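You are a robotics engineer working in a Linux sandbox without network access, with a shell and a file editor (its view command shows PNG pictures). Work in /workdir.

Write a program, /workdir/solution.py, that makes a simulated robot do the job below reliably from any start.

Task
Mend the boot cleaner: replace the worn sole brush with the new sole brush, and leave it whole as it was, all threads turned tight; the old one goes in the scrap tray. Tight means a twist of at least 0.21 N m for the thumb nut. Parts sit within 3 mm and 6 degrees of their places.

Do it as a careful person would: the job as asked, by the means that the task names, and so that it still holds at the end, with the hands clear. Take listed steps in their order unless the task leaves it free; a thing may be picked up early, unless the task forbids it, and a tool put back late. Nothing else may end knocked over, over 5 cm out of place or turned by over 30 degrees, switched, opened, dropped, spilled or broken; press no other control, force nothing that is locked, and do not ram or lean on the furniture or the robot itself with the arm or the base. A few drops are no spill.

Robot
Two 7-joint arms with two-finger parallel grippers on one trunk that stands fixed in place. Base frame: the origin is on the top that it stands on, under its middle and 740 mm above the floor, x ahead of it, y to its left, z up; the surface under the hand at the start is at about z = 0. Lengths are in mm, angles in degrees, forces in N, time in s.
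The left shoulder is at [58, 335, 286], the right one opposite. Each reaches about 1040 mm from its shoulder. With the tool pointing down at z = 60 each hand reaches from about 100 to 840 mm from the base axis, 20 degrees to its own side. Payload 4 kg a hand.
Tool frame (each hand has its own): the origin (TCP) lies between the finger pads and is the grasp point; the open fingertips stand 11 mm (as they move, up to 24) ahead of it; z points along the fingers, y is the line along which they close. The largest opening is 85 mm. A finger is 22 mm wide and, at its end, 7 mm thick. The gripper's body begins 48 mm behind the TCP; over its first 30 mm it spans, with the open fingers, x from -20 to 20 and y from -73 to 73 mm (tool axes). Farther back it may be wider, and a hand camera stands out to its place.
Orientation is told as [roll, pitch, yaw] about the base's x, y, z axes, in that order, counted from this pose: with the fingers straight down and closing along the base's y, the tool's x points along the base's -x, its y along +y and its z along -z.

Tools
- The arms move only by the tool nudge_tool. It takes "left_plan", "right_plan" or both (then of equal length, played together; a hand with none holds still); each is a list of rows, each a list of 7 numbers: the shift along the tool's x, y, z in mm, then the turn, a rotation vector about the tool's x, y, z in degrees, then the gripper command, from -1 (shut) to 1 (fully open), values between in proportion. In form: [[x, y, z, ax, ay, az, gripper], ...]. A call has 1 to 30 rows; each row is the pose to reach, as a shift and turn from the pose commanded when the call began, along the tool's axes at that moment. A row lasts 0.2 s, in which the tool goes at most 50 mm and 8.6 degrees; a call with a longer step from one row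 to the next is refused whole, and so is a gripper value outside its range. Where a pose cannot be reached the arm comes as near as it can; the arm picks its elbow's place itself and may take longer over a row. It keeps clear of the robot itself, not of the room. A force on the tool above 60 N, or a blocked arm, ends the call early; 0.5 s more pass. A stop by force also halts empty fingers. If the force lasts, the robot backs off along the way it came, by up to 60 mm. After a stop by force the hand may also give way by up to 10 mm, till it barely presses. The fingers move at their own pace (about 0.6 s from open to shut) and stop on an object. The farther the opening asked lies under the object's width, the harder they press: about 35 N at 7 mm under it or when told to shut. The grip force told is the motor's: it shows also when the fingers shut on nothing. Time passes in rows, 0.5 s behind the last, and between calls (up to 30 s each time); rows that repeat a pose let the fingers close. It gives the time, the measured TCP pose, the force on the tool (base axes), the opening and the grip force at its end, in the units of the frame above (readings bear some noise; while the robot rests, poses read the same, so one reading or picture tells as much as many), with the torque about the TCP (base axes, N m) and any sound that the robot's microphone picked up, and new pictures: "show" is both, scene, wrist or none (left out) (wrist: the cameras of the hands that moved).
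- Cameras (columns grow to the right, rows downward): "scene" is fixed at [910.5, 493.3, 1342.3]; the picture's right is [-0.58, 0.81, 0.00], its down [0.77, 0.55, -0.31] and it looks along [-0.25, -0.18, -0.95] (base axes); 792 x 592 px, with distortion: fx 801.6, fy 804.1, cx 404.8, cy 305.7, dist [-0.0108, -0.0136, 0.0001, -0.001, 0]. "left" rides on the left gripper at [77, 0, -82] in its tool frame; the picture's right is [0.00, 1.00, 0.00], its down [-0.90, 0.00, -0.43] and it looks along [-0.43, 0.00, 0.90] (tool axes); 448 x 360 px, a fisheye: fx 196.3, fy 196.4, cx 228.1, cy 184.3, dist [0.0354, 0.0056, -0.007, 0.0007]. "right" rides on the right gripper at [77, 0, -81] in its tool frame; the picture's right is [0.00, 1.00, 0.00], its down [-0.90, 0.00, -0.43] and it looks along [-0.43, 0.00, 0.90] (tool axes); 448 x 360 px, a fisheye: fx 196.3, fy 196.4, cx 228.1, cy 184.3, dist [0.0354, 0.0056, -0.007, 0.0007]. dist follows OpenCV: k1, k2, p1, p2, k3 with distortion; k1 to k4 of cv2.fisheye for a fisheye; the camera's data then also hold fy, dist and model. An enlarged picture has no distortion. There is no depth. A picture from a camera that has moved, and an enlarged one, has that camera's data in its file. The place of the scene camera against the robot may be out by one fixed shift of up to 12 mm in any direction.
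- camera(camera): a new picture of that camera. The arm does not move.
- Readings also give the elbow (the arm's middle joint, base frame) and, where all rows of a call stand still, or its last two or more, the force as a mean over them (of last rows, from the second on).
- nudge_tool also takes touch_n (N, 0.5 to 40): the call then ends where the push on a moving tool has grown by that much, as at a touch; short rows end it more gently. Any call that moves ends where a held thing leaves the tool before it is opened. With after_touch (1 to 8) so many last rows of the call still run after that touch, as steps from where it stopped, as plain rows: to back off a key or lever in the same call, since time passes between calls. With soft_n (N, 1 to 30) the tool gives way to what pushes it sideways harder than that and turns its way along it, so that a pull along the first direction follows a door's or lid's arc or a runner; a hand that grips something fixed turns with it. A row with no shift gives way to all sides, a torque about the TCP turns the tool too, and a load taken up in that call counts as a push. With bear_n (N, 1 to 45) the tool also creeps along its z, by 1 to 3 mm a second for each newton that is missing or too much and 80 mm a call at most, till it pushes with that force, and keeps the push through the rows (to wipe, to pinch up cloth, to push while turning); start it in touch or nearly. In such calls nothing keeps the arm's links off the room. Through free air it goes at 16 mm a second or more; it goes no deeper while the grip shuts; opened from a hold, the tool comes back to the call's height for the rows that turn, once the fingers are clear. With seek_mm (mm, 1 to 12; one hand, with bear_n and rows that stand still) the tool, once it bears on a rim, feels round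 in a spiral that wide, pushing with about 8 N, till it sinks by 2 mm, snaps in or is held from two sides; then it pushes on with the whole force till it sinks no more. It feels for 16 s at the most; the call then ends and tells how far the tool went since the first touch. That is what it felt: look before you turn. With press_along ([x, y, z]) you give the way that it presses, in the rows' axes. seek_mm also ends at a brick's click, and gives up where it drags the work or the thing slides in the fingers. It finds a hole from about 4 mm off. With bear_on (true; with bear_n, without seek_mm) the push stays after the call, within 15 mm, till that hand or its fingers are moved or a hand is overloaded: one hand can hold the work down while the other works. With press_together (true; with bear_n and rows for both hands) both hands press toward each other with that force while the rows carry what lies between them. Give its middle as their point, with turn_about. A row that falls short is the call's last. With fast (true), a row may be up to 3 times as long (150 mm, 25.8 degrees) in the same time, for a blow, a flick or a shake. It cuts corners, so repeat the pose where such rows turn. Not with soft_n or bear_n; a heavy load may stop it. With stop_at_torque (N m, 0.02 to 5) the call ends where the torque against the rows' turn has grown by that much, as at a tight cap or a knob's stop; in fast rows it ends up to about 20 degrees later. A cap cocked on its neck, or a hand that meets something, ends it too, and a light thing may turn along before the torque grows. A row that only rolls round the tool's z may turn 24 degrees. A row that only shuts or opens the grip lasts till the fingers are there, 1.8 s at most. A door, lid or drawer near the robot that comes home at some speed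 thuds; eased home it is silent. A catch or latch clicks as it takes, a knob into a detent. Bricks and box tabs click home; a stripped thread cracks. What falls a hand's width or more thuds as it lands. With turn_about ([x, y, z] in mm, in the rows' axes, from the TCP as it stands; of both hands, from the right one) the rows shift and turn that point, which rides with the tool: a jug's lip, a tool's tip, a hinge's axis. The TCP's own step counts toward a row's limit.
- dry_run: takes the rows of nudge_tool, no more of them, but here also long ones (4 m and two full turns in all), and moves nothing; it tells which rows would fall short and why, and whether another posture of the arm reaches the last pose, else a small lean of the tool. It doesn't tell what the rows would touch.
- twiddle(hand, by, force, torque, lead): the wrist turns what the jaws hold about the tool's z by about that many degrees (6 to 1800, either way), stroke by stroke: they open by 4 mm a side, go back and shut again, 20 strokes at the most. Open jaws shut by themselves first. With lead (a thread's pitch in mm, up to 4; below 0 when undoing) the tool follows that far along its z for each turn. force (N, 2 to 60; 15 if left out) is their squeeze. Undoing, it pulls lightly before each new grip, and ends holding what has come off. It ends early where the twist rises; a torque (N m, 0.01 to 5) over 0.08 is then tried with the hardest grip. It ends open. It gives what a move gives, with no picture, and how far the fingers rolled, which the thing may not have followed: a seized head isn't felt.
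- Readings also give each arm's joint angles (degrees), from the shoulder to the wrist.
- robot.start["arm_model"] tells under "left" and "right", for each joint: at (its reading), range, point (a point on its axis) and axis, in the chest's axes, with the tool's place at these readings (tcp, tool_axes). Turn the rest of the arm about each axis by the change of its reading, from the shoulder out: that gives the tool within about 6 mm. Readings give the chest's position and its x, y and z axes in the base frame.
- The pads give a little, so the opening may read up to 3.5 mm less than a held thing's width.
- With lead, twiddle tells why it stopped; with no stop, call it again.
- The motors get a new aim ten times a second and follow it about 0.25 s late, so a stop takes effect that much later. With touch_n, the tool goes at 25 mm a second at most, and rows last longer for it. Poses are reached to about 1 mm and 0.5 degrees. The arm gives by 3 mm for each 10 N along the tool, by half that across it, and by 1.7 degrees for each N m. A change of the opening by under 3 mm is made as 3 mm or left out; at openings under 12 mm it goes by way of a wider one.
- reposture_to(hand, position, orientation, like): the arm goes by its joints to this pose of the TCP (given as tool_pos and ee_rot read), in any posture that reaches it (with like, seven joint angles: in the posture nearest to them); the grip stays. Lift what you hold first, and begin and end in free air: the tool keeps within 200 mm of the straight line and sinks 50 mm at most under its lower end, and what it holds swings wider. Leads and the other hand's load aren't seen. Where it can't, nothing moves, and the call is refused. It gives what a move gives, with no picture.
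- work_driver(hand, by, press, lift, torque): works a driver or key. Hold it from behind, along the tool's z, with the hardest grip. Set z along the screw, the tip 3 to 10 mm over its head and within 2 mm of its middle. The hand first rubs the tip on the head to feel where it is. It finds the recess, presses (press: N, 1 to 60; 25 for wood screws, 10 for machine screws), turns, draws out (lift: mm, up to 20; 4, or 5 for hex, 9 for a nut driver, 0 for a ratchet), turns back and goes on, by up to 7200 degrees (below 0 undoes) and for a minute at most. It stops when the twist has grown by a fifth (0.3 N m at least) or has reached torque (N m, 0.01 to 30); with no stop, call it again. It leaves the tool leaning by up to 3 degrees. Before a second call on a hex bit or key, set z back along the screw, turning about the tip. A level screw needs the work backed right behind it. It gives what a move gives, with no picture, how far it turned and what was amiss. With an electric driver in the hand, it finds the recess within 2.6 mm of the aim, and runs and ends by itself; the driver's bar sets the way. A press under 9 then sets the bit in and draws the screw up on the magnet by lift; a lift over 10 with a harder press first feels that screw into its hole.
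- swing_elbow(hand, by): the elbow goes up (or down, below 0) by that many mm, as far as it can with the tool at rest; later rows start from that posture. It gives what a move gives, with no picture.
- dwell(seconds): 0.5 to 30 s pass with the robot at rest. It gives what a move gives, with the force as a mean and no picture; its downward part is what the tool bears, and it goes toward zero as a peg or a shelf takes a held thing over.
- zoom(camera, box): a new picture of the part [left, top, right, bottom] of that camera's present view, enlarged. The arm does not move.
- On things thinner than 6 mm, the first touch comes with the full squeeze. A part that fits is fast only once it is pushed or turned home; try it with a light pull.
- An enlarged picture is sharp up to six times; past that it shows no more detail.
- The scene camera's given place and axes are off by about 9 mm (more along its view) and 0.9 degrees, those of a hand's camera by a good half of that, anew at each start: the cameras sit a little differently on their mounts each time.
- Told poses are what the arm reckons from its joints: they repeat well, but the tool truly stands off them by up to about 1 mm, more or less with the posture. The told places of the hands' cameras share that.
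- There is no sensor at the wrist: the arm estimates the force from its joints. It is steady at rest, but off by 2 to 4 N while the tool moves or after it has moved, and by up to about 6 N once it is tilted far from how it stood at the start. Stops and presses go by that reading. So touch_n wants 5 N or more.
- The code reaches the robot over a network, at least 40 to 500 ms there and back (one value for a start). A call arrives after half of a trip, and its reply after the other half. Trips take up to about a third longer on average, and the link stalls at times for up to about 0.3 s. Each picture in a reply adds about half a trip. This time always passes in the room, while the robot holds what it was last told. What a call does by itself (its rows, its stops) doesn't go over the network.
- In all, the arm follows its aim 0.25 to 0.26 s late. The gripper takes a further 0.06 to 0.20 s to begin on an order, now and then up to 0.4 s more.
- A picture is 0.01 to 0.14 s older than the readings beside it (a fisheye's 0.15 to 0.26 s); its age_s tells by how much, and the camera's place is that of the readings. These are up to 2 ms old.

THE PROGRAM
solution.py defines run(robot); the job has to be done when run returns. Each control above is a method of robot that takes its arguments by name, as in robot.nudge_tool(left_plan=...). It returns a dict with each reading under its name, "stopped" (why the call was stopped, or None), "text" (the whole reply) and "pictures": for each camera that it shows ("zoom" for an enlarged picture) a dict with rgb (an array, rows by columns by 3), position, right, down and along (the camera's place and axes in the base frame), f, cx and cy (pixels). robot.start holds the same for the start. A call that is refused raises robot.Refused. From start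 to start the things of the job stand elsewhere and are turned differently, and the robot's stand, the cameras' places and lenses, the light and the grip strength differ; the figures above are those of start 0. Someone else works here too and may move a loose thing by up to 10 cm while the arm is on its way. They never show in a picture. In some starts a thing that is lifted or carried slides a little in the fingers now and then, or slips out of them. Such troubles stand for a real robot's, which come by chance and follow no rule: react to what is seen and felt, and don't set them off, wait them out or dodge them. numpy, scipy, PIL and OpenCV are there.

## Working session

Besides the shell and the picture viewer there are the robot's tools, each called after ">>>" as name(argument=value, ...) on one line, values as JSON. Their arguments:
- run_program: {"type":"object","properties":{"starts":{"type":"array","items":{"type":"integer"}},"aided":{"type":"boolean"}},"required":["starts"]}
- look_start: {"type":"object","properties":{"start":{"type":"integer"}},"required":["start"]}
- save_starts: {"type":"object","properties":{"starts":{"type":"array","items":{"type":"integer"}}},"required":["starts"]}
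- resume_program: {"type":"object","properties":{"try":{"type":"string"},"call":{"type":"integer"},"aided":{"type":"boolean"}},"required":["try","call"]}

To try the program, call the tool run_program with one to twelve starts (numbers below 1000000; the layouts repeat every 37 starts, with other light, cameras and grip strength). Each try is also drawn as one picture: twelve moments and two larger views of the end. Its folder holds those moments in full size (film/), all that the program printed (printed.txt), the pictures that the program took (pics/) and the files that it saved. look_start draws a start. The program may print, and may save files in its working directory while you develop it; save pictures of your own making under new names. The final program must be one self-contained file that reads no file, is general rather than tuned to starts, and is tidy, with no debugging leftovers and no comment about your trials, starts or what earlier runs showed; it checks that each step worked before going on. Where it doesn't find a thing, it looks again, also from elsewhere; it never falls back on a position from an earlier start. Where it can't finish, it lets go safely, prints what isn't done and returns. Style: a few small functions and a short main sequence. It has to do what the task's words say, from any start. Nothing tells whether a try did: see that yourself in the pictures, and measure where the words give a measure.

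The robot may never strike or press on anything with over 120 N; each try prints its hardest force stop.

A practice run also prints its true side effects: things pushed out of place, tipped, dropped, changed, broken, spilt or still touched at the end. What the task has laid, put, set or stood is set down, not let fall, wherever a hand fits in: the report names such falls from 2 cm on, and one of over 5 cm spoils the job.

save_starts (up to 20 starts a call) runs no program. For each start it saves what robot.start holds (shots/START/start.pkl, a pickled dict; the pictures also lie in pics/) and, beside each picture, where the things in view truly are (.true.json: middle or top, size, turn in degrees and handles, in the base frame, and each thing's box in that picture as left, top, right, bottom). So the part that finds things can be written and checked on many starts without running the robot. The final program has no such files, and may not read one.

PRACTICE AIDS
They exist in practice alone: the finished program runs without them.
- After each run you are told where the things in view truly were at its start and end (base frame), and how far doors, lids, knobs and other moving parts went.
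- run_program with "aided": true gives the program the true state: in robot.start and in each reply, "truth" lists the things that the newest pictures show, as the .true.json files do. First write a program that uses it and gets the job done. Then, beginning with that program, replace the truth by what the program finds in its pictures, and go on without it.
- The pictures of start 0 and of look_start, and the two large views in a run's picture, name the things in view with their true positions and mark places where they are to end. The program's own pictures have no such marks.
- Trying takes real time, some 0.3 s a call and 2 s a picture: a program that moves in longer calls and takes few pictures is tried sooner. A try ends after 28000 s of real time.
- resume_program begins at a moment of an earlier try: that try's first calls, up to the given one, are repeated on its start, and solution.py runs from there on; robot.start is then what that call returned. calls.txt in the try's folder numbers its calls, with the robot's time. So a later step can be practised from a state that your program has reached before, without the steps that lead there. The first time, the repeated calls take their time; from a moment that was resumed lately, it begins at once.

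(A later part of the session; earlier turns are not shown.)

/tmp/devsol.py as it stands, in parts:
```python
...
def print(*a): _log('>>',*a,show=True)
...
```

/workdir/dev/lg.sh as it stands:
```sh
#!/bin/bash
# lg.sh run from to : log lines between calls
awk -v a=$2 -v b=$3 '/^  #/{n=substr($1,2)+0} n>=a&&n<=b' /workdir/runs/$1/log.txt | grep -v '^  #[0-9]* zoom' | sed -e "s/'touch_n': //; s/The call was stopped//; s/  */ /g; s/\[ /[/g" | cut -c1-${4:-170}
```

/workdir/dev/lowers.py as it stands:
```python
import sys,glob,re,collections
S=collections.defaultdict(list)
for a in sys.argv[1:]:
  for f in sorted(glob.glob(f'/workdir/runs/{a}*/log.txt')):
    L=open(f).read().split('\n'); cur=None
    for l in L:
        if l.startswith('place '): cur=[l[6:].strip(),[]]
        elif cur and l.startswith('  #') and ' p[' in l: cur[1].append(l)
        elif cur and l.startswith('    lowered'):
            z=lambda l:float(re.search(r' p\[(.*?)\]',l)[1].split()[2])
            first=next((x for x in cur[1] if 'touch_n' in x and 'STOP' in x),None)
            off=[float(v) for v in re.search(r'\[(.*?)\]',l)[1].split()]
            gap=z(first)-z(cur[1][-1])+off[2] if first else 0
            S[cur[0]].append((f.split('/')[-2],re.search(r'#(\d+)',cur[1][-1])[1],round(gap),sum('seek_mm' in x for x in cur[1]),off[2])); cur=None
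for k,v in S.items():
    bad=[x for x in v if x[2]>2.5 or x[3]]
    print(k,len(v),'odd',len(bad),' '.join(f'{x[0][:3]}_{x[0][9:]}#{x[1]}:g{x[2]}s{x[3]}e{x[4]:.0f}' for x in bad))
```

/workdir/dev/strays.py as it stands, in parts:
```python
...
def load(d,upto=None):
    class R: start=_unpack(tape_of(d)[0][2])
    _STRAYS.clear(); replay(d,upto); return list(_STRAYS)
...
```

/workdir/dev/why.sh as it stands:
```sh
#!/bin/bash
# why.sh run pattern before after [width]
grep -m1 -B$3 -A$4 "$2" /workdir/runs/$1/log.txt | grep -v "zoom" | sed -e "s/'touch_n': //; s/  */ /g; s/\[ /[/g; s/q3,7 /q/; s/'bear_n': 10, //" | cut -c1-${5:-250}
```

```bash
cd /workdir; bash dev/why.sh 038_start54 "missed the keeper" 14 30 260; python3 dev/events.py runs/038_start54 runs/038_start88 runs/038_start87 | cut -c1-140
```

```text
 fit#243 NEW_BRUSH [283. -250.8 14. -87.3 0. 0. ] share 0.51
move keeper frame base
locate base
 #244 l 7 t636.0 p[283.2 -251.2 180.6] r[0. -0.2 93. ] F[-0.7 2.2 -0.9] Tz-0.01 o68.3/0.0 q11,23 
 fit#245 BASE [283.3 -250.8 0. -87.4 0. 0. ] share 1.00
pick keeper frame
locate keeper frame
 #246 l 12 t639.7 p[123.7 -111.2 155. ] r[-0.2 0.1 60. ] F[0.6 0.1 -1.2] Tz-0.11 o85.1/0.0 q2,39 
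 fit#247 FRAME [125.7 -111. 0. -120.2 0. 0. ] share 1.00
 #248 l 9 t642.3 p[125.9 -111.7 51. ] r[-0.2 0.1 60. ] F[-1. 1.5 0.2] Tz-0.04 o85.1/0.1 q3,41 
 #249 l 1 {6.0} t643.9 p[126.1 -112.3 25.8] r[-0.2 0.1 60.1] F[0.3 2.2 0.8] Tz0.06 o85.1/0.0 q2,41 
 #250 l 1 t645.1 p[126. -112.2 25.8] r[-0.2 0.1 60.1] F[0.3 2.3 0.7] Tz0.06 o56.4/0.0 q2,41 
>> the fingers missed the keeper frame; trying again
 #251 l 1 t646.3 p[126. -112.2 25.8] r[-0.1 0.1 60.1] F[0.3 2.2 0.7] Tz0.06 o85.1/0.1 q2,41 
 #252 l 1 {15} t648.1 p[125.7 -111.9 55.6] r[-0.2 0.1 60. ] F[-0.2 1. -0.3] Tz0.0 o85.1/0.1 q2,40 
move keeper frame base
locate base
 #253 l 13 t651.3 p[284. -250.8 180.2] r[0.2 0.1 92.7] F[-0.5 2. -1.4] Tz-0.08 o85.1/0.1 q11,24 
 fit#254 BASE [283.1 -250.9 0. -87.4 0. 0. ] share 0.96
pick keeper frame
locate keeper frame
 #255 l 12 t654.5 p[124.9 -113.1 155.8] r[0. 0.2 60.1] F[1.2 0.9 0.5] Tz-0.13 o85.1/0.1 q3,40 
 fit#256 FRAME [126.9 -103.9 0. -120.8 0. 0. ] share 0.12
 #257 l 12 t657.7 p[117. -52.2 270.3] r[-0.1 -0.1 98.5] F[-0.7 2.1 0.3] Tz-0.06 o85.1/0.0 q10,3 
 #258 camera {'camera': 'left'}
 #259 l 12 t660.9 p[79.5 -76.7 155.3] r[-0.1 0.1 59.8] F[-0.1 1. 0.1] Tz-0.05 o85.1/0.1 q2,34 
 fit#260 FRAME [78.5 -74.9 0. -121.9 0. 0. ] share 1.00
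 #261 l 9 t663.5 p[78.4 -75.7 136.2] r[-0.1 0. 58.4] F[0.4 2. 0.3] Tz0.05 o85.1/0.1 q1,35 
 #262 l 3 {6.0} t667.5 p[78.9 -75.6 49.2] r[0. -0.1 58.4] F[-0.1 1.6 0.3] Tz-0.04 o85.1/0.2 q2,36 ["left hand out of reach, approached as far as the arm can: row 3 (row 3: the arm would meet the robot's body; short by 25.0 mm and 0.0 degrees)"]
>> the left arm did not get where it was sent; trying again
 #263 l 1 t668.3 p[78.8 -75.7 49.5] r[-0.1 0. 58.4] F[-0.2 1.5 0.3] Tz-0.04 o85.1/0.1 q2,36 
 #264 l 1 {15} t670.1 p[78.9 -75.5 80.2] r[-0.1 0. 58.4] F[-0.4 1.9 -0.6] Tz-0.13 o85.1/0.1 q2,36 
move keeper frame base
locate base
 #265 l 15 t673.8 p[283.3 -251.9 180.5] r[0.1 0.1 92.3] F[-0.6 1.8 -0.2] Tz-0.02 o85.1/0.1 q12,24 
 fit#266 BASE [283.3 -250.8 0. -87.4 0. 0. ] share 1.00
pick keeper frame
locate keeper frame
 #267 l 14 t677.4 p[78.8 -75. 155.5] r[0.1 0.1 58.1] F[-0.3 1.1 -0.1] Tz-0.02 o85.1/0.1 q2,36 
038_start54 248 MOVED keeper frame [ 126. -112.   12.    0.] [ 79. -76.  12.   0.] t 642.3 
038_start88 173 slide worn sole brush [-14.   0.  -5.   0.] [-14.   0.  -7.   2.] z 153 
038_start88 174 slide worn sole brush [-14.   0.  -7.   2.] [-15.  -0. -10.   5.] z 59 
038_start88 177 slide worn sole brush [-15.  -0. -10.   5.] [-15.  -0.  -9.   2.] z 27 
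038_start88 188 MOVED new sole brush [ 913. -217.   20.    0.] [ 922. -216.   25.   16.] t 573.4 
038_start88 189 MOVED new sole brush [ 922. -216.   25.   16.] [ 881. -285.   20.    0.] t 576.2 stopped in row 10 (right hand): the held th
038_start88 203 MOVED side brush [ 716. -255.   38.    1.] [ 668. -276.   27.   90.] t 605.8 
038_start88 207 shifted new sole brush [ 881. -285.   20.    0.] [ 887. -286.   24.   12.] t 615.4 
038_start88 208 LOST new sole brush [ 887. -286.   24.   12.] [ 752. -113.   28.   17.] t 620.1 
038_start88 210 MOVED new sole brush [ 753. -113.   26.   17.] [ 753. -113.   20.    0.] t 623.7 
038_start88 220 MOVED new sole brush [ 753. -113.   20.    0.] [836. -68.  20.   0.] t 646.0 
038_start88 255 MOVED new sole brush [836. -68.  20.   0.] [841. -70.  26.  20.] t 729.7 
038_start88 256 MOVED boot cleaner base [ 542. -106.   62.    0.] [ 463. -130.   62.    0.] t 734.8 
038_start88 256 MOVED keeper frame [316. -64.  12.   0.] [291. -55.  12.   0.] t 734.8 
038_start88 256 MOVED new sole brush [841. -70.  26.  20.] [ 566. -221.  151.   25.] t 734.8 
038_start88 256 MOVED worn sole brush [ 399. -296.   24.    0.] [ 391. -300.   24.    0.] t 734.8 
038_start88 256 MOVED scrap [ 399. -296.    4.    0.] [ 387. -304.    4.    0.] t 734.8 
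038_start88 256 MOVED scrap tray [ 399. -296.   15.    0.] [ 387. -304.   15.    0.] t 734.8 
038_start88 257 MOVED boot cleaner base [ 463. -130.   62.    0.] [ 336. -197.   62.    0.] t 740.4 
038_start88 257 MOVED keeper frame [291. -55.  12.   0.] [269. -50.  12.   0.] t 740.4 
038_start88 257 MOVED new sole brush [ 566. -221.  151.   25.] [ 158. -161.   66.   10.] t 740.4 
038_start88 257 MOVED worn sole brush [ 391. -300.   24.    0.] [ 327. -396.   24.    0.] t 740.4 
038_start88 257 MOVED scrap [ 387. -304.    4.    0.] [ 309. -406.    4.    0.] t 740.4 
038_start88 257 MOVED scrap tray [ 387. -304.   15.    0.] [ 309. -406.   15.    0.] t 740.4 
038_start88 258 MOVED new sole brush [ 158. -161.   66.   10.] [ 168. -160.   64.   10.] t 743.2 
038_start88 260 MOVED new sole brush [ 168. -160.   64.   10.] [ 178. -165.   66.   23.] t 745.9 
038_start88 261 MOVED new sole brush [ 178. -165.   66.   23.] [ 178. -165.   36.   21.] t 749.4 stopped in row 1 (left hand): the force on 
038_start88 263 MOVED new sole brush [ 178. -164.   33.   20.] [ 178. -164.   53.   20.] t 753.1 
038_start88 264 MOVED new sole brush [ 178. -164.   53.   20.] [ 435. -180.  292.   12.] t 758.8 
038_start88 265 MOVED new sole brush [ 435. -180.  292.   12.] [700.  72. 221.  15.] t 763.9 
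038_start88 266 MOVED new sole brush [700.  72. 221.  15.] [729. 129.  57.  15.] t 766.8 
038_start88 268 MOVED new sole brush [729. 129.  57.  15.] [739. 118.  60.  20.] t 769.8 
038_start88 268 MOVED leaflet [429. 191. 133.   0.] [428. 195. 133.   0.] t 769.8 
038_start88 269 MOVED new sole brush [739. 118.  60.  20.] [739. 118.  30.  19.] t 772.4 stopped in row 1 (left hand): the force on the tool
038_start88 269 MOVED leaflet [428. 195. 133.   0.] [426. 204. 133.   0.] t 772.4 stopped in row 1 (left hand): the force on the tool change
038_start88 271 MOVED new sole brush [740. 118.  27.  20.] [740. 118.  47.  20.] t 775.7 
038_start88 272 MOVED new sole brush [740. 118.  47.  20.] [610. -38. 310.  15.] t 781.2 
038_start88 273 MOVED new sole brush [610. -38. 310.  15.] [ 211. -166.  309.   17.] t 786.2 
038_start88 274 MOVED new sole brush [ 211. -166.  309.   17.] [  85. -156.   58.   20.] t 790.7 
038_start88 276 MOVED new sole brush [  85. -156.   58.   20.] [  94. -160.   61.   20.] t 794.8 
038_start88 277 MOVED new sole brush [  94. -160.   61.   20.] [  95. -160.   27.   20.] t 798.0 stopped in row 1 (left hand): the force on 
038_start88 279 MOVED new sole brush [  95. -160.   27.   20.] [  95. -160.   46.   20.] t 801.0 
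038_start88 280 MOVED new sole brush [  95. -160.   46.   20.] [  19. -148.  448.   20.] t 806.6 
038_start88 281 MOVED new sole brush [  19. -148.  448.   20.] [  18. -148.  114.   20.] t 810.4 
038_start88 283 MOVED new sole brush [  18. -148.  114.   20.] [  30. -155.  117.   20.] t 814.6 
038_start88 284 MOVED new sole brush [  30. -155.  117.   20.] [  30. -156.   27.   19.] t 819.6 stopped in row 3 (left hand): the force on 
038_start88 286 MOVED new sole brush [  30. -155.   26.   19.] [  30. -155.   47.   19.] t 822.7 
038_start88 287 MOVED new sole brush [  30. -155.   47.   19.] [  30. -154.  478.   20.] t 827.0 
038_start88 290 MOVED new sole brush [  30. -154.  478.   20.] [  31. -155.  446.   20.] t 835.0 
038_start88 291 MOVED new sole brush [  31. -155.  446.   20.] [  31. -154.  415.   20.] t 840.1 
038_start88 292 MOVED new sole brush [  31. -154.  415.   20.] [  30. -154.  384.   20.] t 845.2 
038_start88 293 MOVED new sole brush [  30. -154.  384.   20.] [  30. -154.  352.   20.] t 850.4 
038_start88 294 MOVED new sole brush [  30. -154.  352.   20.] [  30. -154.  321.   20.] t 855.5 
038_start88 295 MOVED new sole brush [  30. -154.  321.   20.] [  30. -154.  289.   20.] t 860.6 
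038_start88 296 MOVED new sole brush [  30. -154.  289.   20.] [  30. -154.  258.   20.] t 865.8 
038_start88 297 MOVED new sole brush [  30. -154.  258.   20.] [  32. -153.  220.   20.] t 870.8 
038_start88 298 MOVED new sole brush [  32. -153.  220.   20.] [  32. -153.  189.   20.] t 875.9 
038_start88 299 MOVED new sole brush [  32. -153.  189.   20.] [  32. -153.  158.   20.] t 881.0 
038_start88 300 MOVED new sole brush [  32. -153.  158.   20.] [  31. -153.  126.   20.] t 886.1 
038_start88 301 MOVED new sole brush [  31. -153.  126.   20.] [  32. -153.   95.   20.] t 891.2 
038_start88 302 MOVED new sole brush [  32. -153.   95.   20.] [  31. -153.   63.   20.] t 896.2 
038_start88 303 MOVED new sole brush [  31. -153.   63.   20.] [  32. -153.   32.   20.] t 901.3 
038_start88 304 MOVED new sole brush [  32. -153.   32.   20.] [  31. -154.   27.   20.] t 903.5 stopped in row 6 (left hand): the force on 
038_start88 305 MOVED new sole brush [  31. -154.   27.   20.] [  33. -153.   20.    0.] t 905.0 
038_start87 85 slide thumb nut [ -1.  -0. -19.   0.] [ -1.   0. -28.   0.] z 124 
038_start87 215 LOST keeper frame [202. -31.  50.   0.] [201. -31.  42.   0.] t 617.9 stopped in row 1 (left hand): the held thing left the 
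038_start87 295 slide keeper frame [ -0.  -0. -14.   0.] [ -0.  -1. -19.   0.] z 145 
038_start87 319 LOST side brush [126. 199.  53.   0.] [ 82. 196.  27.  90.] t 857.6 stopped in row 4 (right hand): the held thing left the t
038_start87 462 MOVED side brush [ 81. 117.  38.   4.] [ 82. 119.  38.   0.] t 1215.6 
```

View /workdir/runs/038_start54/film.png

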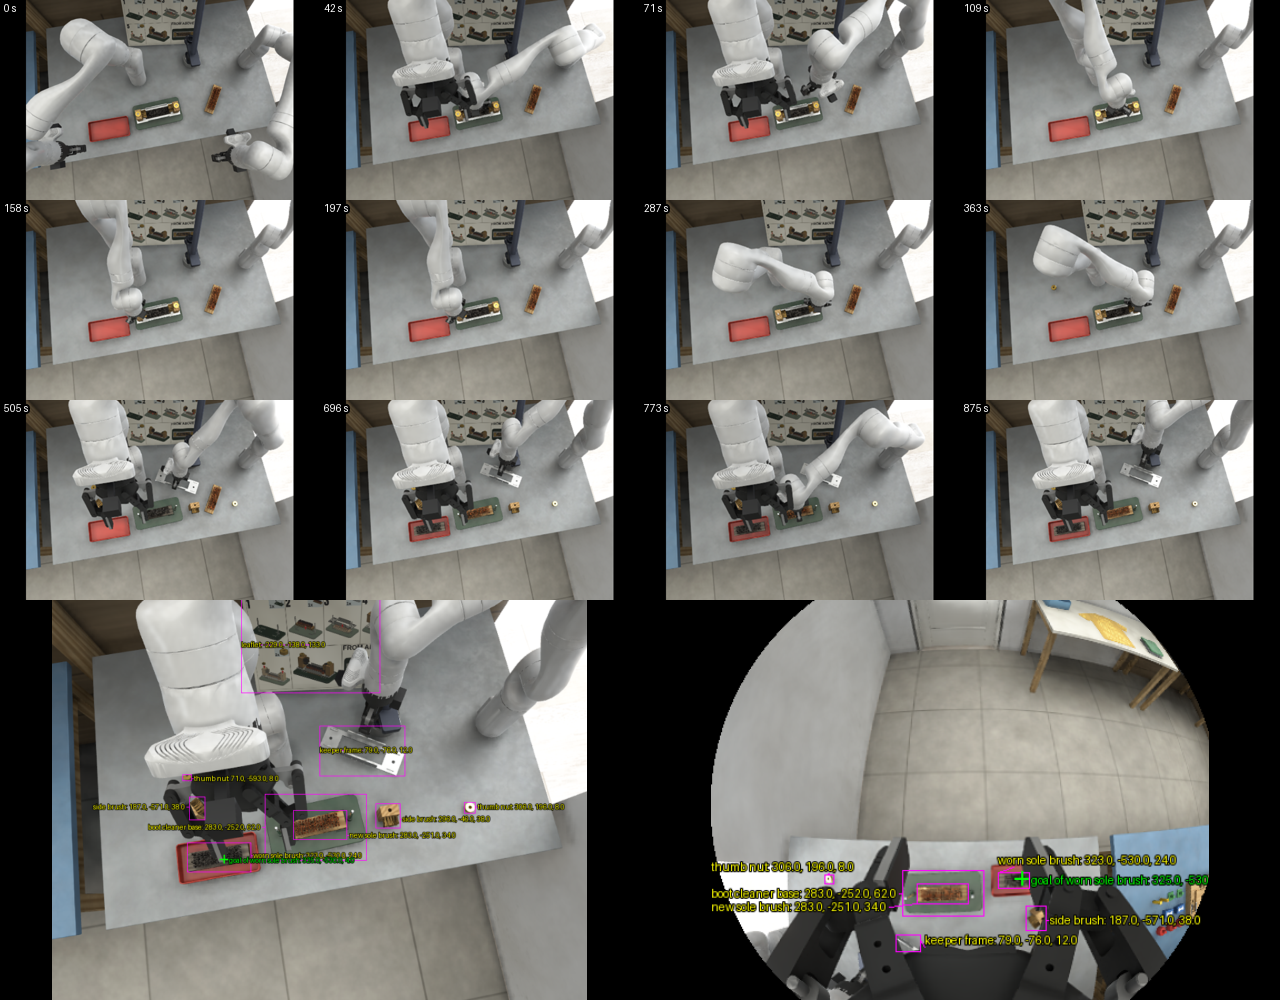

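```bash
cd /workdir; bash dev/lg.sh 038_start88 184 210 250 | grep -v "^locate\|^move"; echo ...; bash dev/lg.sh 038_start88 218 223 250;  echo ...; bash dev/lg.sh 038_start88 249 258 330
```

```text
 #184 r 16 t562.3 p[769.1 -242.2 106.5] r[-0.1 -0.1 -173.1] F[-0.6 -1.4 0.5] Tz-0.01 o67.9/0.1 q3,7 0,0 
 fit#185 NEW_BRUSH [913.9 -219.6 0. 86.8 0. 0. ] share 0.91
fetch new sole brush
 #186 r 18 t568.3 p[908.9 -219.8 86.2] r[25.8 4.8 -92.1] F[0.6 0.4 1.6] Tz-0.2 o73.9/0.1 q3,7 -7,78 
 #187 r 2 {6.0} t571.2 p[908.3 -219.7 37.1] r[25.9 4.7 -92.1] F[0.3 -0.7 0. ] Tz-0.02 o73.9/0.0 q3,7 -7,78 
 #188 r 1 t573.4 p[911.5 -219.1 51.1] r[26.3 4.8 -92.1] F[-1.6 -1.4 12.2] Tz-0.03 o42.0/42.9 q3,7 -7,78 
 #189 r 21 t576.2 p[792.4 -303.7 91.2] r[25.5 4.6 -135.7] F[-0.3 -0.4 0.7] Tz-0.09 o34.1/0.2 q3,7 13,27 ['STOP10 the held thing left the tool']
>> the new sole brush slipped from the fingers; trying again
 #190 r 1 t577.7 p[792.4 -303.7 91.2] r[25.5 4.5 -135.7] F[-0.3 -0.6 0.5] Tz-0.18 o67.9/0.0 q3,7 13,27 
 #191 r 1 {15} t579.8 p[792.5 -303.7 121.1] r[25.5 4.6 -135.7] F[1. -1. 0.3] Tz-0.01 o67.9/0.0 q3,7 13,28 
recover new sole brush
 #192 r 16 t583.9 p[518. -98.3 180. ] r[0. 0.1 160.5] F[-1. -1.2 -0.2] Tz-0.1 o67.9/0.0 q3,7 19,-37 
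 fit#193 BASE [542.5 -107.7 0. -19.4 0. 0. ] share 1.00
pick new sole brush
 #194 r 15 t588.7 p[762.9 -325.4 154.7] r[-0.1 0.1 -137. ] F[-0.6 0.1 0.7] Tz-0.03 o73.9/0.1 q3,7 5,44 
 fit#195 NEW_BRUSH [800.8 -307.1 0. 42.1 0. 0. ] share 0.00
 #196 r 12 t592.5 p[723.2 -309. 269.4] r[-0.1 0.1 -178.2] F[0.4 -0.7 -0.3] Tz-0.21 o73.9/0.0 q3,7 9,2 
 #197 camera {'camera': 'right'}
 #198 r 12 t596.5 p[762.3 -308.1 155.2] r[-0.1 -0.1 -136.8] F[-0.4 0.2 0.2] Tz-0.05 o73.9/0.1 q3,7 5,42 
 fit#199 NEW_BRUSH [882.7 -287.3 0. 66.6 0. 0. ] share 0.89
 #200 r 13 t599.8 p[792.1 -309.2 44.5] r[-0.9 1.2 -129.9] F[3.6 -1.1 16.9] Tz0.02 o75.1/3.9 q3,7 6,49 ['right hand out of reach, approached as far as the arm can: row 6 (row 6: joint 4 at its end (1 is at the shoulder); short by 22.0 mm and 2.0 degre
>> the right arm did not get where it was sent; trying again
 #201 r 1 t601.2 p[791.5 -308.2 45.4] r[-1. 1.1 -129.5] F[-0.4 0. 18.8] Tz-0.05 o69.1/5.1 q3,7 6,50 
 #202 r 1 {15} t602.2 p[791.6 -308.2 45.4] r[-0.9 1.1 -129.4] F[-0.4 0. 18.7] Tz-0.03 o69.1/4.9 q3,7 6,50 
 #203 r 13 t605.8 p[775.3 -290. 91.8] r[1.7 0.1 -176.9] F[-2.1 0. 0.3] Tz-0.04 o67.9/0.1 q3,7 10,1 
 fit#204 NEW_BRUSH [881.5 -286.8 0. 66.7 0. 0. ] share 1.00
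fetch new sole brush
 #205 r 15 t611.0 p[877.4 -286.5 82.1] r[16.1 8. -112.5] F[0.1 -0.3 -1. ] Tz-0.01 o73.9/0.1 q3,7 5,64 
 #206 r 2 {6.0} t613.9 p[877.6 -286.2 33.2] r[16.1 8. -112.5] F[0.5 -0.5 -0.3] Tz0.0 o73.9/0.1 q3,7 4,64 
 #207 r 1 t615.4 p[878.8 -286.4 40.4] r[16.3 8.1 -112. ] F[0.2 -0.8 5.3] Tz0.03 o46.3/43.6 q3,7 4,65 
 #208 r 18 t620.1 p[747. -117.6 48.8] r[16.3 8. -73.7] F[2.2 -0.1 -0.8] Tz0.04 o40.1/34.8 q3,7 -8,94 
 #209 r 21 {6.0} t622.2 p[747.3 -117.4 46.3] r[16.3 8. -73.7] F[1.5 0. 1.7] Tz0.08 o40.1/34.4 q3,7 -8,94 ['STOP6 touch']
 #210 r 1 t623.7 p[746.9 -117.2 46.4] r[16.4 8. -73.7] F[2.1 0.3 1.2] Tz-0.05 o68.4/0.0 q3,7 -8,94 
...
 #218 r 2 t642.7 p[735.4 -134.5 155.1] r[0.3 0.1 -75.1] F[-0.2 -0.3 0.7] Tz0.05 o74.4/0.1 q3,7 0,89 
 fit#219 NEW_BRUSH [752.7 -113. 0. 103.6 0. 0. ] share 1.00
 #220 r 9 t646.0 p[756.9 -126.5 70.5] r[0.2 0.1 -76.1] F[0.9 0.4 0.1] Tz0.0 o74.4/0.3 q3,7 0,88 
 #221 r 2 {6.0} t648.7 p[757. -126.5 25.5] r[0.3 0.1 -76.1] F[-1.5 -1.4 0. ] Tz-0.17 o74.4/0.1 q3,7 0,88 
 #222 r 1 t650.2 p[756.7 -126.6 25. ] r[0.2 0.1 -76.1] F[-1.6 -1.4 -0.3] Tz-0.17 o34.3/0.0 q3,7 0,88 
>> the fingers missed the new sole brush; trying again
 #223 r 1 t651.7 p[756.7 -126.6 25. ] r[0.2 0.1 -76.1] F[-1.6 -1.4 -0.4] Tz-0.15 o68.4/0.0 q3,7 0,88 
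...
 #249 l 10 t714.4 p[461.3 -32.3 220.8] r[0. 0.3 -132.3] F[0.5 0.4 -1.8] Tz0.0 o85.2/0.2 q3,7 51,-66 
 #250 l swing_elbow {'by': 200} t716.4 p[461.4 -32.6 220.8] r[-0.1 0.3 -132.3] F[1.5 -1.7 -1.2] Tz0.02 o85.2/0.1 q3,7 26,-78 ['left hand out of reach, approached as far as the arm can: row 1']
 fit#251 BASE [534.4 -111.9 1.7 -18.1 0.2 0.3] share 1.00
 fit#251 BASE [552.8 -111.5 3.1 -18.2 -0.7 -0.6] share 1.00
 fit#251 BASE [550.6 -111. 1.4 -18.2 -0.8 -0.8] share 1.00
 fit#251 BASE [542.8 -99.6 1.7 -18.2 -0.3 0. ] share 1.00
 fit#251 BASE [535.8 -111.9 2.2 -18.2 0.3 0. ] share 1.00
 fit#251 BASE [534.5 -108.5 2.7 -18.1 0.3 0.4] share 1.00
 fit#251 BASE [535.4 -108.4 1.4 -18.1 0.2 1. ] share 0.98
 calib [4.38, -4.69, -0.56, 0.29, 0.19, 0.57] [543.3 -108. 0. -18.6 0. 0. ] 0.24
 #252 l 21 t722.5 p[817.6 -51.3 186. ] r[-20.1 17.2 109.2] F[1. -0.1 -1.8] Tz-0.17 o74.4/0.1 q3,7 8,40 
 #253 l 7 t724.9 p[831.3 -65.9 85.5] r[-21.2 18.4 102. ] F[-0.1 1.4 0.6] Tz-0.11 o74.4/0.1 q3,7 5,49 
 #254 l 2 {6.0} t727.7 p[831.2 -65.2 35.6] r[-21.2 18.4 102. ] F[1.4 0.7 0.6] Tz-0.09 o74.4/0.0 q3,7 5,49 
 #255 l 1 t729.7 p[832.9 -67. 47.2] r[-21.5 18.8 101.9] F[0. -0.9 8. ] Tz0.04 o40.1/34.2 q3,7 5,49 
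 #256 l 21 t734.8 p[557.2 -218.6 171.3] r[-22.7 18.8 101.5] F[12.2 -0.2 3.4] Tz-0.29 o40.8/35.8 q3,7 15,21 
>> the left arm did not get where it was sent; trying again
move new sole brush base
place new sole brush
 #257 l 21 t740.4 p[159.2 -162.4 88.3] r[1.4 -0.4 101.2] F[0. -2. -0.2] Tz0.03 o40.1/34.2 q3,7 6,7 
>> the left arm did not get where it was sent; trying again
move new sole brush base
place new sole brush
 #258 l 7 t743.2 p[168.9 -161.1 86.6] r[0. -0.2 101.5] F[1. 0.4 -1.3] Tz0.03 o40.1/34.2 q3,7 7,6 
```

```bash
cd /workdir; bash dev/why.sh 038_start87 "does not come free" 16 22 200 | grep -v "^locate\|^move"; echo; bash dev/why.sh 038_start87 "did not get" 4 2 330; echo; grep -A200 "side brush slipped" runs/038_start87/log.txt | grep "rest \|STOP" | head -12 | sed 's/  */ /g' | cut -c1-170
```

```text
 fit#79 BASE [205.7 -27. -4.1 80.6 -0.3 -0.8] share 0.68
 fit#79 BASE [197.7 -30.6 -3.3 80.6 -0.3 0.4] share 0.65
 fit#79 BASE [198.5 -28.2 -3.8 80.6 -0.4 0.8] share 0.97
 fit#79 BASE [199. -28.3 -3.4 80.6 -0.2 1.1] share 0.93
 calib [0.67, 6.46, -1.47, 0.01, -0.24, -0.22] [202.9 -31.3 0. 80.7 0. 0. ] 0.17
pick thumb nut
 #80 r 16 t260.2 p[218.1 67.2 213.7] r[0.2 -0.2 -99. ] F[1. -0.3 -2.2] Tz0.11 o54.3/0.0 q-9,9 
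 fit#81 BASE [202.6 -32.6 0. 80.7 0. 0. ] share 0.94
 #82 r 8 t263.2 p[218.7 66.7 168.1] r[0.2 -0.2 -99. ] F[3.3 -0.5 -2.2] Tz0.02 o54.3/0.1 q-9,8 
 #83 r 1 {6.0} t265.0 p[218. 66.4 143.8] r[0.2 -0.2 -99. ] F[1.1 1.3 -0.2] Tz0.05 o54.3/0.0 q-9,8 
 #84 r 1 t266.5 p[218. 66.4 143.8] r[-0.2 0.1 -99. ] F[1. 0. -1.2] Tz0.03 o29.9/40.6 q-9,8 
 #85 r 5 {7} t268.3 p[218.4 66.7 152. ] r[-0.2 0.1 -99. ] F[1.3 0.3 -2.3] Tz0.07 o29.9/22.7 q-9,8 
 #86 r 1 {12} t269.7 p[218.4 66.7 152. ] r[-0.2 0.2 -99. ] F[2. -0.6 -1.3] Tz0.14 o29.9/40.6 q-9,8 ['STOP1 touch']
 #87 r 1 {12} t271.1 p[218.4 66.7 152. ] r[-0.2 0.1 -99. ] F[2.2 -0.5 -0.5] Tz0.14 o29.9/41.1 q-9,8 ['STOP1 touch']
>> the thumb nut does not come free; trying again
 #88 r 1 t272.3 p[218.4 66.7 152. ] r[-0.2 0.1 -99. ] F[2.3 -0.4 -0.9] Tz0.15 o47.5/0.1 q-9,8 
 #89 r 1 {15} t274.4 p[218.3 66.4 182.4] r[-0.2 0.2 -99. ] F[3. -0.3 -1.5] Tz-0.02 o47.5/0.0 q-10,9 
take_off thumb nut
 #90 r 8 t276.8 p[218.5 66.6 217.2] r[0. 0. -111.8] F[2.7 -0.3 -3.3] Tz0.04 o43.6/0.0 q-7,-3 
 fit#91 BASE [202.9 -32.4 0. 80.8 0. 0. ] share 0.93
 #92 r 21 t282.4 p[218.5 66.1 169. ] r[-0.1 -0.2 122.5] F[1.6 0.2 -0.6] Tz0.13 o43.6/0.1 q23,-114 
 #93 r 2 t283.6 p[218.5 66.2 169.1] r[-0.1 -0.2 122.5] F[1.4 0.1 -0.8] Tz0.14 o43.6/0.0 q23,-114 
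 #94 r 1 {6.0} t285.5 p[218. 66. 143.5] r[0. -0.2 122.5] F[2.3 0.5 -1.1] Tz0.04 o43.6/0.1 q22,-113 
 #95 r 19 t290.6 p[218.7 67.7 145.1] r[0.2 -0.1 13.4] F[3.2 2.2 -1.4] Tz-0.6 o29.3/40.7 q-46,97 
 #96 r 19 t296.2 p[217.9 66.1 144.8] r[0. 0.2 121.9] F[2.6 -0.2 -2.5] Tz0.02 o44.4/0.0 q28,-110 
 #97 r 1 t297.7 p[218.1 66. 144.4] r[0. 0.2 122.1] F[2.7 -0.8 -2.1] Tz0.03 o48.4/0.1 q28,-110 
 #98 r 1 {15} t299.8 p[218.2 66.7 174.4] r[-0.1 0.2 122.1] F[2. -2.3 -4. ] Tz-0.04 o48.4/0.1 q29,-112 
pick thumb nut
 #99 r 21 t305.2 p[218.5 66.8 213.8] r[0.3 0.1 -99.2] F[0. 0.3 -1.8] Tz0.0 o54.3/0.1 q-2,12 
 #100 r 4 t306.8 p[218.2 66.6 213.3] r[0.2 0. -99.4] F[0.3 0.3 -1.5] Tz0.0 o54.3/0.1 q-2,12 
 fit#101 BASE [202.6 -32.6 0. 80.7 0. 0. ] share 0.91
 #102 r 8 t309.8 p[218.1 66.6 167.5] r[0.2 0. -99.4] F[3. -0.2 -2.3] Tz0.1 o54.3/0.0 q-2,11 

 fit#277 NEW_BRUSH [203.2 -31.8 14. 80.7 0. 0. ] share 0.85
move keeper frame base
 #278 r 4 t770.8 p[203.1 -31. 340.1] r[0. -0.6 -98.5] F[2.3 -1.4 -3.1] Tz-0.06 o68.0/0.0 q-6,17 
 #279 r 18 t775.3 p[393.2 -323.1 662.3] r[0.5 39.8 -179.2] F[2.1 -2.4 -1.6] Tz0.04 o68.0/0.1 q14,-11 
>> the right arm did not get where it was sent; trying again
 #280 r 1 t776.7 p[393.4 -323.2 662. ] r[0.5 39.8 -179.3] F[1.8 -2.1 -1.2] Tz0.03 o85.1/0.2 q14,-11 
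 #281 r 1 {15} t777.7 p[393.4 -323.2 662. ] r[0.5 39.7 -179.3] F[1.8 -2.2 -1. ] Tz0.03 o85.1/0.2 q14,-11 

 rest [ 82.5 195.6 26.5] tilt 90 yaw -11 xz -1.0 overlap 0.94 | true [([82.0, 196.0, 27.0], 90, 174.0), ([79.0, 121.0, 38.0], 0, -120.0)]
 #332 r 2 {'touch_n': 6.0} t890.5 p[ 96.6 193.3 87. ] r[ 3.9 0.3 -6.5] F[ 0.4 -1. -1. ] Tz0.04 o73.9/0.1 q3,7 -22,71 ['STOP1 touch']
 rest [ 82.9 195.5 26.5] tilt 90 yaw 172 xz -1.0 overlap 0.94 | true [([82.0, 196.0, 27.0], 90, 174.0)]
 #346 r 2 {'touch_n': 6.0} t924.4 p[ 67.6 196.8 89.7] r[ 3.7 0.5 -6. ] F[ 1.8 -1.8 0.6] Tz0.04 o64.5/0.8 q3,7 -14,74 ['STOP1 touch']
 rest [ 82.8 195.6 26.5] tilt 90 yaw 172 xz -1.0 overlap 0.94 | true [([82.0, 196.0, 27.0], 90, 174.0), ([79.0, 122.0, 38.0], 0, -120.0)]
 #360 r 2 {'touch_n': 6.0} t959.0 p[ 71.3 197. 92.7] r[ 3.7 0.6 -6.8] F[ 2.1 -1.1 -0.5] Tz0.04 o74.4/0.0 q3,7 -25,66 ['STOP1 touch']
 rest [ 82.9 195.4 26.5] tilt 90 yaw 172 xz -1.0 overlap 0.93 | true [([82.0, 196.0, 27.0], 90, 174.0), ([78.0, 122.0, 38.0], 0, -121.0)]
 #374 r 2 {'touch_n': 6.0} t995.9 p[ 59.7 197.2 55.1] r[ 5.8 0.6 -6.8] F[-0.2 1.2 -1.1] Tz-0.04 o64.5/0.3 q3,7 -12,72 ['STOP2 touch']
 rest [ 82.8 195.6 26.5] tilt 90 yaw 173 xz -1.0 overlap 0.93 | true [([82.0, 196.0, 27.0], 90, 174.0), ([79.0, 121.0, 38.0], 0, -121.0)]
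 #388 r 2 {'touch_n': 6.0} t1030.8 p[ 68. 196.6 92.6] r[ 3.8 0.4 -7. ] F[ 0.4 0. -0.9] Tz0.0 o74.4/0.3 q3,7 -24,66 ['STOP1 touch']
 rest [ 83.1 195.4 26.5] tilt 90 yaw 169 xz -1.0 overlap 0.94 | true [([82.0, 196.0, 27.0], 90, 174.0), ([79.0, 122.0, 38.0], 0, -121.0)]
 #402 r 2 {'touch_n': 6.0} t1067.6 p[ 59.2 198.1 53.9] r[ 5.8 0.6 -7. ] F[ 2. 1.2 -1.5] Tz0.05 o64.5/0.1 q3,7 -11,72 ['STOP2 touch']
```

```bash
cd /workdir; python3 - <<'E'
import pickle
t=pickle.load(open('runs/038_start87/tape.pkl','rb'))
for n in (86,332): print(t[n][2]['stopped'])
for n in list(range(40,58))+[80,84,85,89,94,95,96,98]+list(range(102,125)):
    r=t[n][2]
    if 'truth' in r and t[n][0]=='nudge_tool':
        s='left' if 'left_plan' in t[n][1] else 'right'
        print(n,s[0],r[s+'_tool_pos'][2],r[s+'_ee_rot'][2],r[s+'_ft_force'][2],r[s+'_torque'][2],r[s+'_opening'],r[s+'_grip_force'],[(x['centre'][2],x['yaw'],x.get('tilt')) for x in r['truth'] if x['name']=='thumb nut' and abs(x['centre'][1]-68)<10],(r['stopped'] or '')[:30])
E
python3 dev/lowers.py 038 | cut -c1-900
```

```text
stopped in row 1 (right hand): the force on the tool changed by as much as was asked; the commanded pose now lies on the row's line, as far along as the tool got
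stopped in row 1 (right hand): the force on the tool changed by as much as was asked; the commanded pose now lies on the row's line, as far along as the tool got
40 l 139.7 -112.5 0.7 -0.19 29.9 40.9 [(120.0, 8.0, 0)] 
41 l 138.8 -5.2 0.5 0.03 44.0 0.1 [(120.0, 8.0, 0)] 
42 l 139.9 -112.6 0.9 -0.04 29.3 40.6 [(121.0, -100.0, 0)] 
43 l 139.9 -4.9 0.7 0.02 44.4 0.0 [(121.0, -99.0, 0)] 
44 l 142.0 -112.5 1.5 -0.16 29.9 40.5 [(122.0, 153.0, 0)] 
45 l 141.6 -4.9 0.2 -0.15 43.6 0.1 [(122.0, 153.0, 0)] 
46 l 142.4 -112.5 -0.1 -0.05 29.7 40.8 [(123.0, 45.0, 0)] 
47 l 142.3 -4.7 1.5 0.01 44.9 0.0 [(123.0, 45.0, 0)] 
48 l 143.0 -112.5 0.6 -0.06 29.3 41.1 [(124.0, -64.0, 0)] 
49 l 142.6 -4.6 -0.5 0.07 44.4 0.1 [(124.0, -64.0, 0)] 
50 l 143.5 -112.4 1.3 -0.03 29.9 40.8 [(125.0, -172.0, 1)] 
51 l 143.6 -5.2 1.3 -0.12 44.0 0.2 [(124.0, -172.0, 0)] 
52 l 144.1 -112.8 0.3 -0.08 28.8 41.0 [(125.0, 81.0, 0)] 
53 l 144.4 -4.9 0.6 -0.07 44.0 0.1 [(124.0, 82.0, 0)] 
54 l 144.5 -4.9 0.8 -0.13 48.4 0.1 [(124.0, 82.0, 0)] 
55 l 174.7 -4.8 -0.5 -0.16 48.4 0.0 [(124.0, 82.0, 0)] 
56 l 340.0 -4.9 0.6 -0.07 48.4 0.1 [(124.0, 82.0, 0)] 
57 l 452.3 143.2 0.6 -0.09 48.4 0.1 [(124.0, 82.0, 0)] 
80 r 213.7 -99.0 -2.2 0.11 54.3 0.0 [(124.0, 82.0, 0)] 
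84 r 143.8 -99.0 -1.2 0.03 29.9 40.6 [(125.0, 82.0, 0)] 
85 r 152.0 -99.0 -2.3 0.07 29.9 22.7 [(124.0, 82.0, 0)] 
89 r 182.4 -99.0 -1.5 -0.02 47.5 0.0 [(124.0, 82.0, 0)] 
94 r 143.5 122.5 -1.1 0.04 43.6 0.1 [(124.0, 82.0, 0)] 
95 r 145.1 13.4 -1.4 -0.6 29.3 40.7 [(124.0, 84.0, 0)] 
96 r 144.8 121.9 -2.5 0.02 44.4 0.0 [(124.0, 84.0, 0)] 
98 r 174.4 122.1 -4.0 -0.04 48.4 0.1 [(124.0, 84.0, 0)] 
102 r 167.5 -99.4 -2.3 0.1 54.3 0.0 [(124.0, 84.0, 0)] 
103 r 143.6 -99.4 -0.9 0.07 54.3 0.0 [(124.0, 84.0, 0)] 
104 r 144.0 -99.4 -0.2 0.06 29.9 40.9 [(124.0, 84.0, 0)] 
105 r 144.0 -99.4 -1.9 0.02 29.9 40.6 [(124.0, 84.0, 0)] stopped in row 4 (right hand):
106 r 144.0 -99.4 -2.0 0.03 29.9 41.1 [(124.0, 84.0, 0)] 
107 r 144.0 -99.4 -1.8 0.03 48.0 0.0 [(124.0, 84.0, 0)] 
108 r 173.6 -99.4 -2.1 -0.09 48.0 0.0 [(124.0, 84.0, 0)] 
109 r 216.2 -111.9 -2.0 0.05 44.0 0.0 [(124.0, 84.0, 0)] 
111 r 169.8 122.2 -2.7 0.09 44.0 0.1 [(124.0, 84.0, 0)] 
112 r 169.9 122.2 -2.6 0.08 44.0 0.0 [(124.0, 84.0, 0)] 
113 r 143.6 122.2 -1.2 0.2 44.0 0.0 [(124.0, 84.0, 0)] 
114 r 144.7 14.2 -2.2 0.13 29.7 41.2 [(125.0, -24.0, 1)] 
115 r 144.7 122.0 -1.7 0.04 44.4 0.1 [(124.0, -25.0, 0)] 
116 r 145.0 122.2 -1.7 0.05 48.8 0.1 [(124.0, -25.0, 0)] 
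117 r 174.9 122.3 -2.0 0.06 48.4 0.0 [(124.0, -25.0, 0)] 
118 r 214.5 -99.1 -3.0 -0.04 54.8 0.1 [(124.0, -25.0, 0)] 
119 r 214.3 -99.3 -2.9 -0.05 54.3 0.1 [(124.0, -25.0, 0)] 
121 r 167.7 -99.3 -0.8 0.05 54.8 0.1 [(124.0, -25.0, 0)] 
122 r 143.4 -99.3 -0.7 0.08 54.3 0.0 [(124.0, -25.0, 0)] 
123 r 143.7 -99.3 -0.9 0.08 28.8 41.1 [(124.0, -25.0, 0)] 
124 r 151.5 -99.3 -2.6 0.05 28.8 40.6 [(132.0, -25.0, 0)] 
thumb nut 24 odd 0 
side brush 24 odd 0 
keeper frame 12 odd 0 
worn sole brush scrap tray 12 odd 2 038_83#214:g4s0e4 038_88#179:g3s0e3
new sole brush base 11 odd 4 038_54#238:g3s1e-1 038_61#217:g4s1e-1 038_62#205:g6s1e0 038_87#272:g4s1e-2
keeper frame base 10 odd 2 038_61#241:g79s1e-0 038_83#259:g80s1e1
side brush base 18 odd 17 038_55#295:g90s2e0 038_55#327:g75s1e-0 038_58#266:g76s1e1 038_58#292:g76s1e0 038_60#299:g74s1e-1 038_61#271:g89s1e-1 038_61#301:g4s0e-1 038_62#253:g89s1e0 038_62#280:g75s1e0 038_74#357:g90s2e0 038_74#432:g76s1e0 038_78#286:g75s1e-0 038_78#310:g75s1e-1 038_81#277:g90s1e-0 038_81#310:g75s1e-0 038_83#288:g88s1e1 038_83#318:g75s1e-0
thumb nut base 18 odd 5 038_55#350:g6s1e-0 038_58#315:g5s1e-0 038_60#325:g4s1e-2 038_74#456:g5s1e-1 038_81#332:g7s1e0
new sole brush 5 odd 4 038_88#262:g18s0e14 038_88#270:g17s0e14 038_88#278:g14s0e14 038_88#285:g13s0e13
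```

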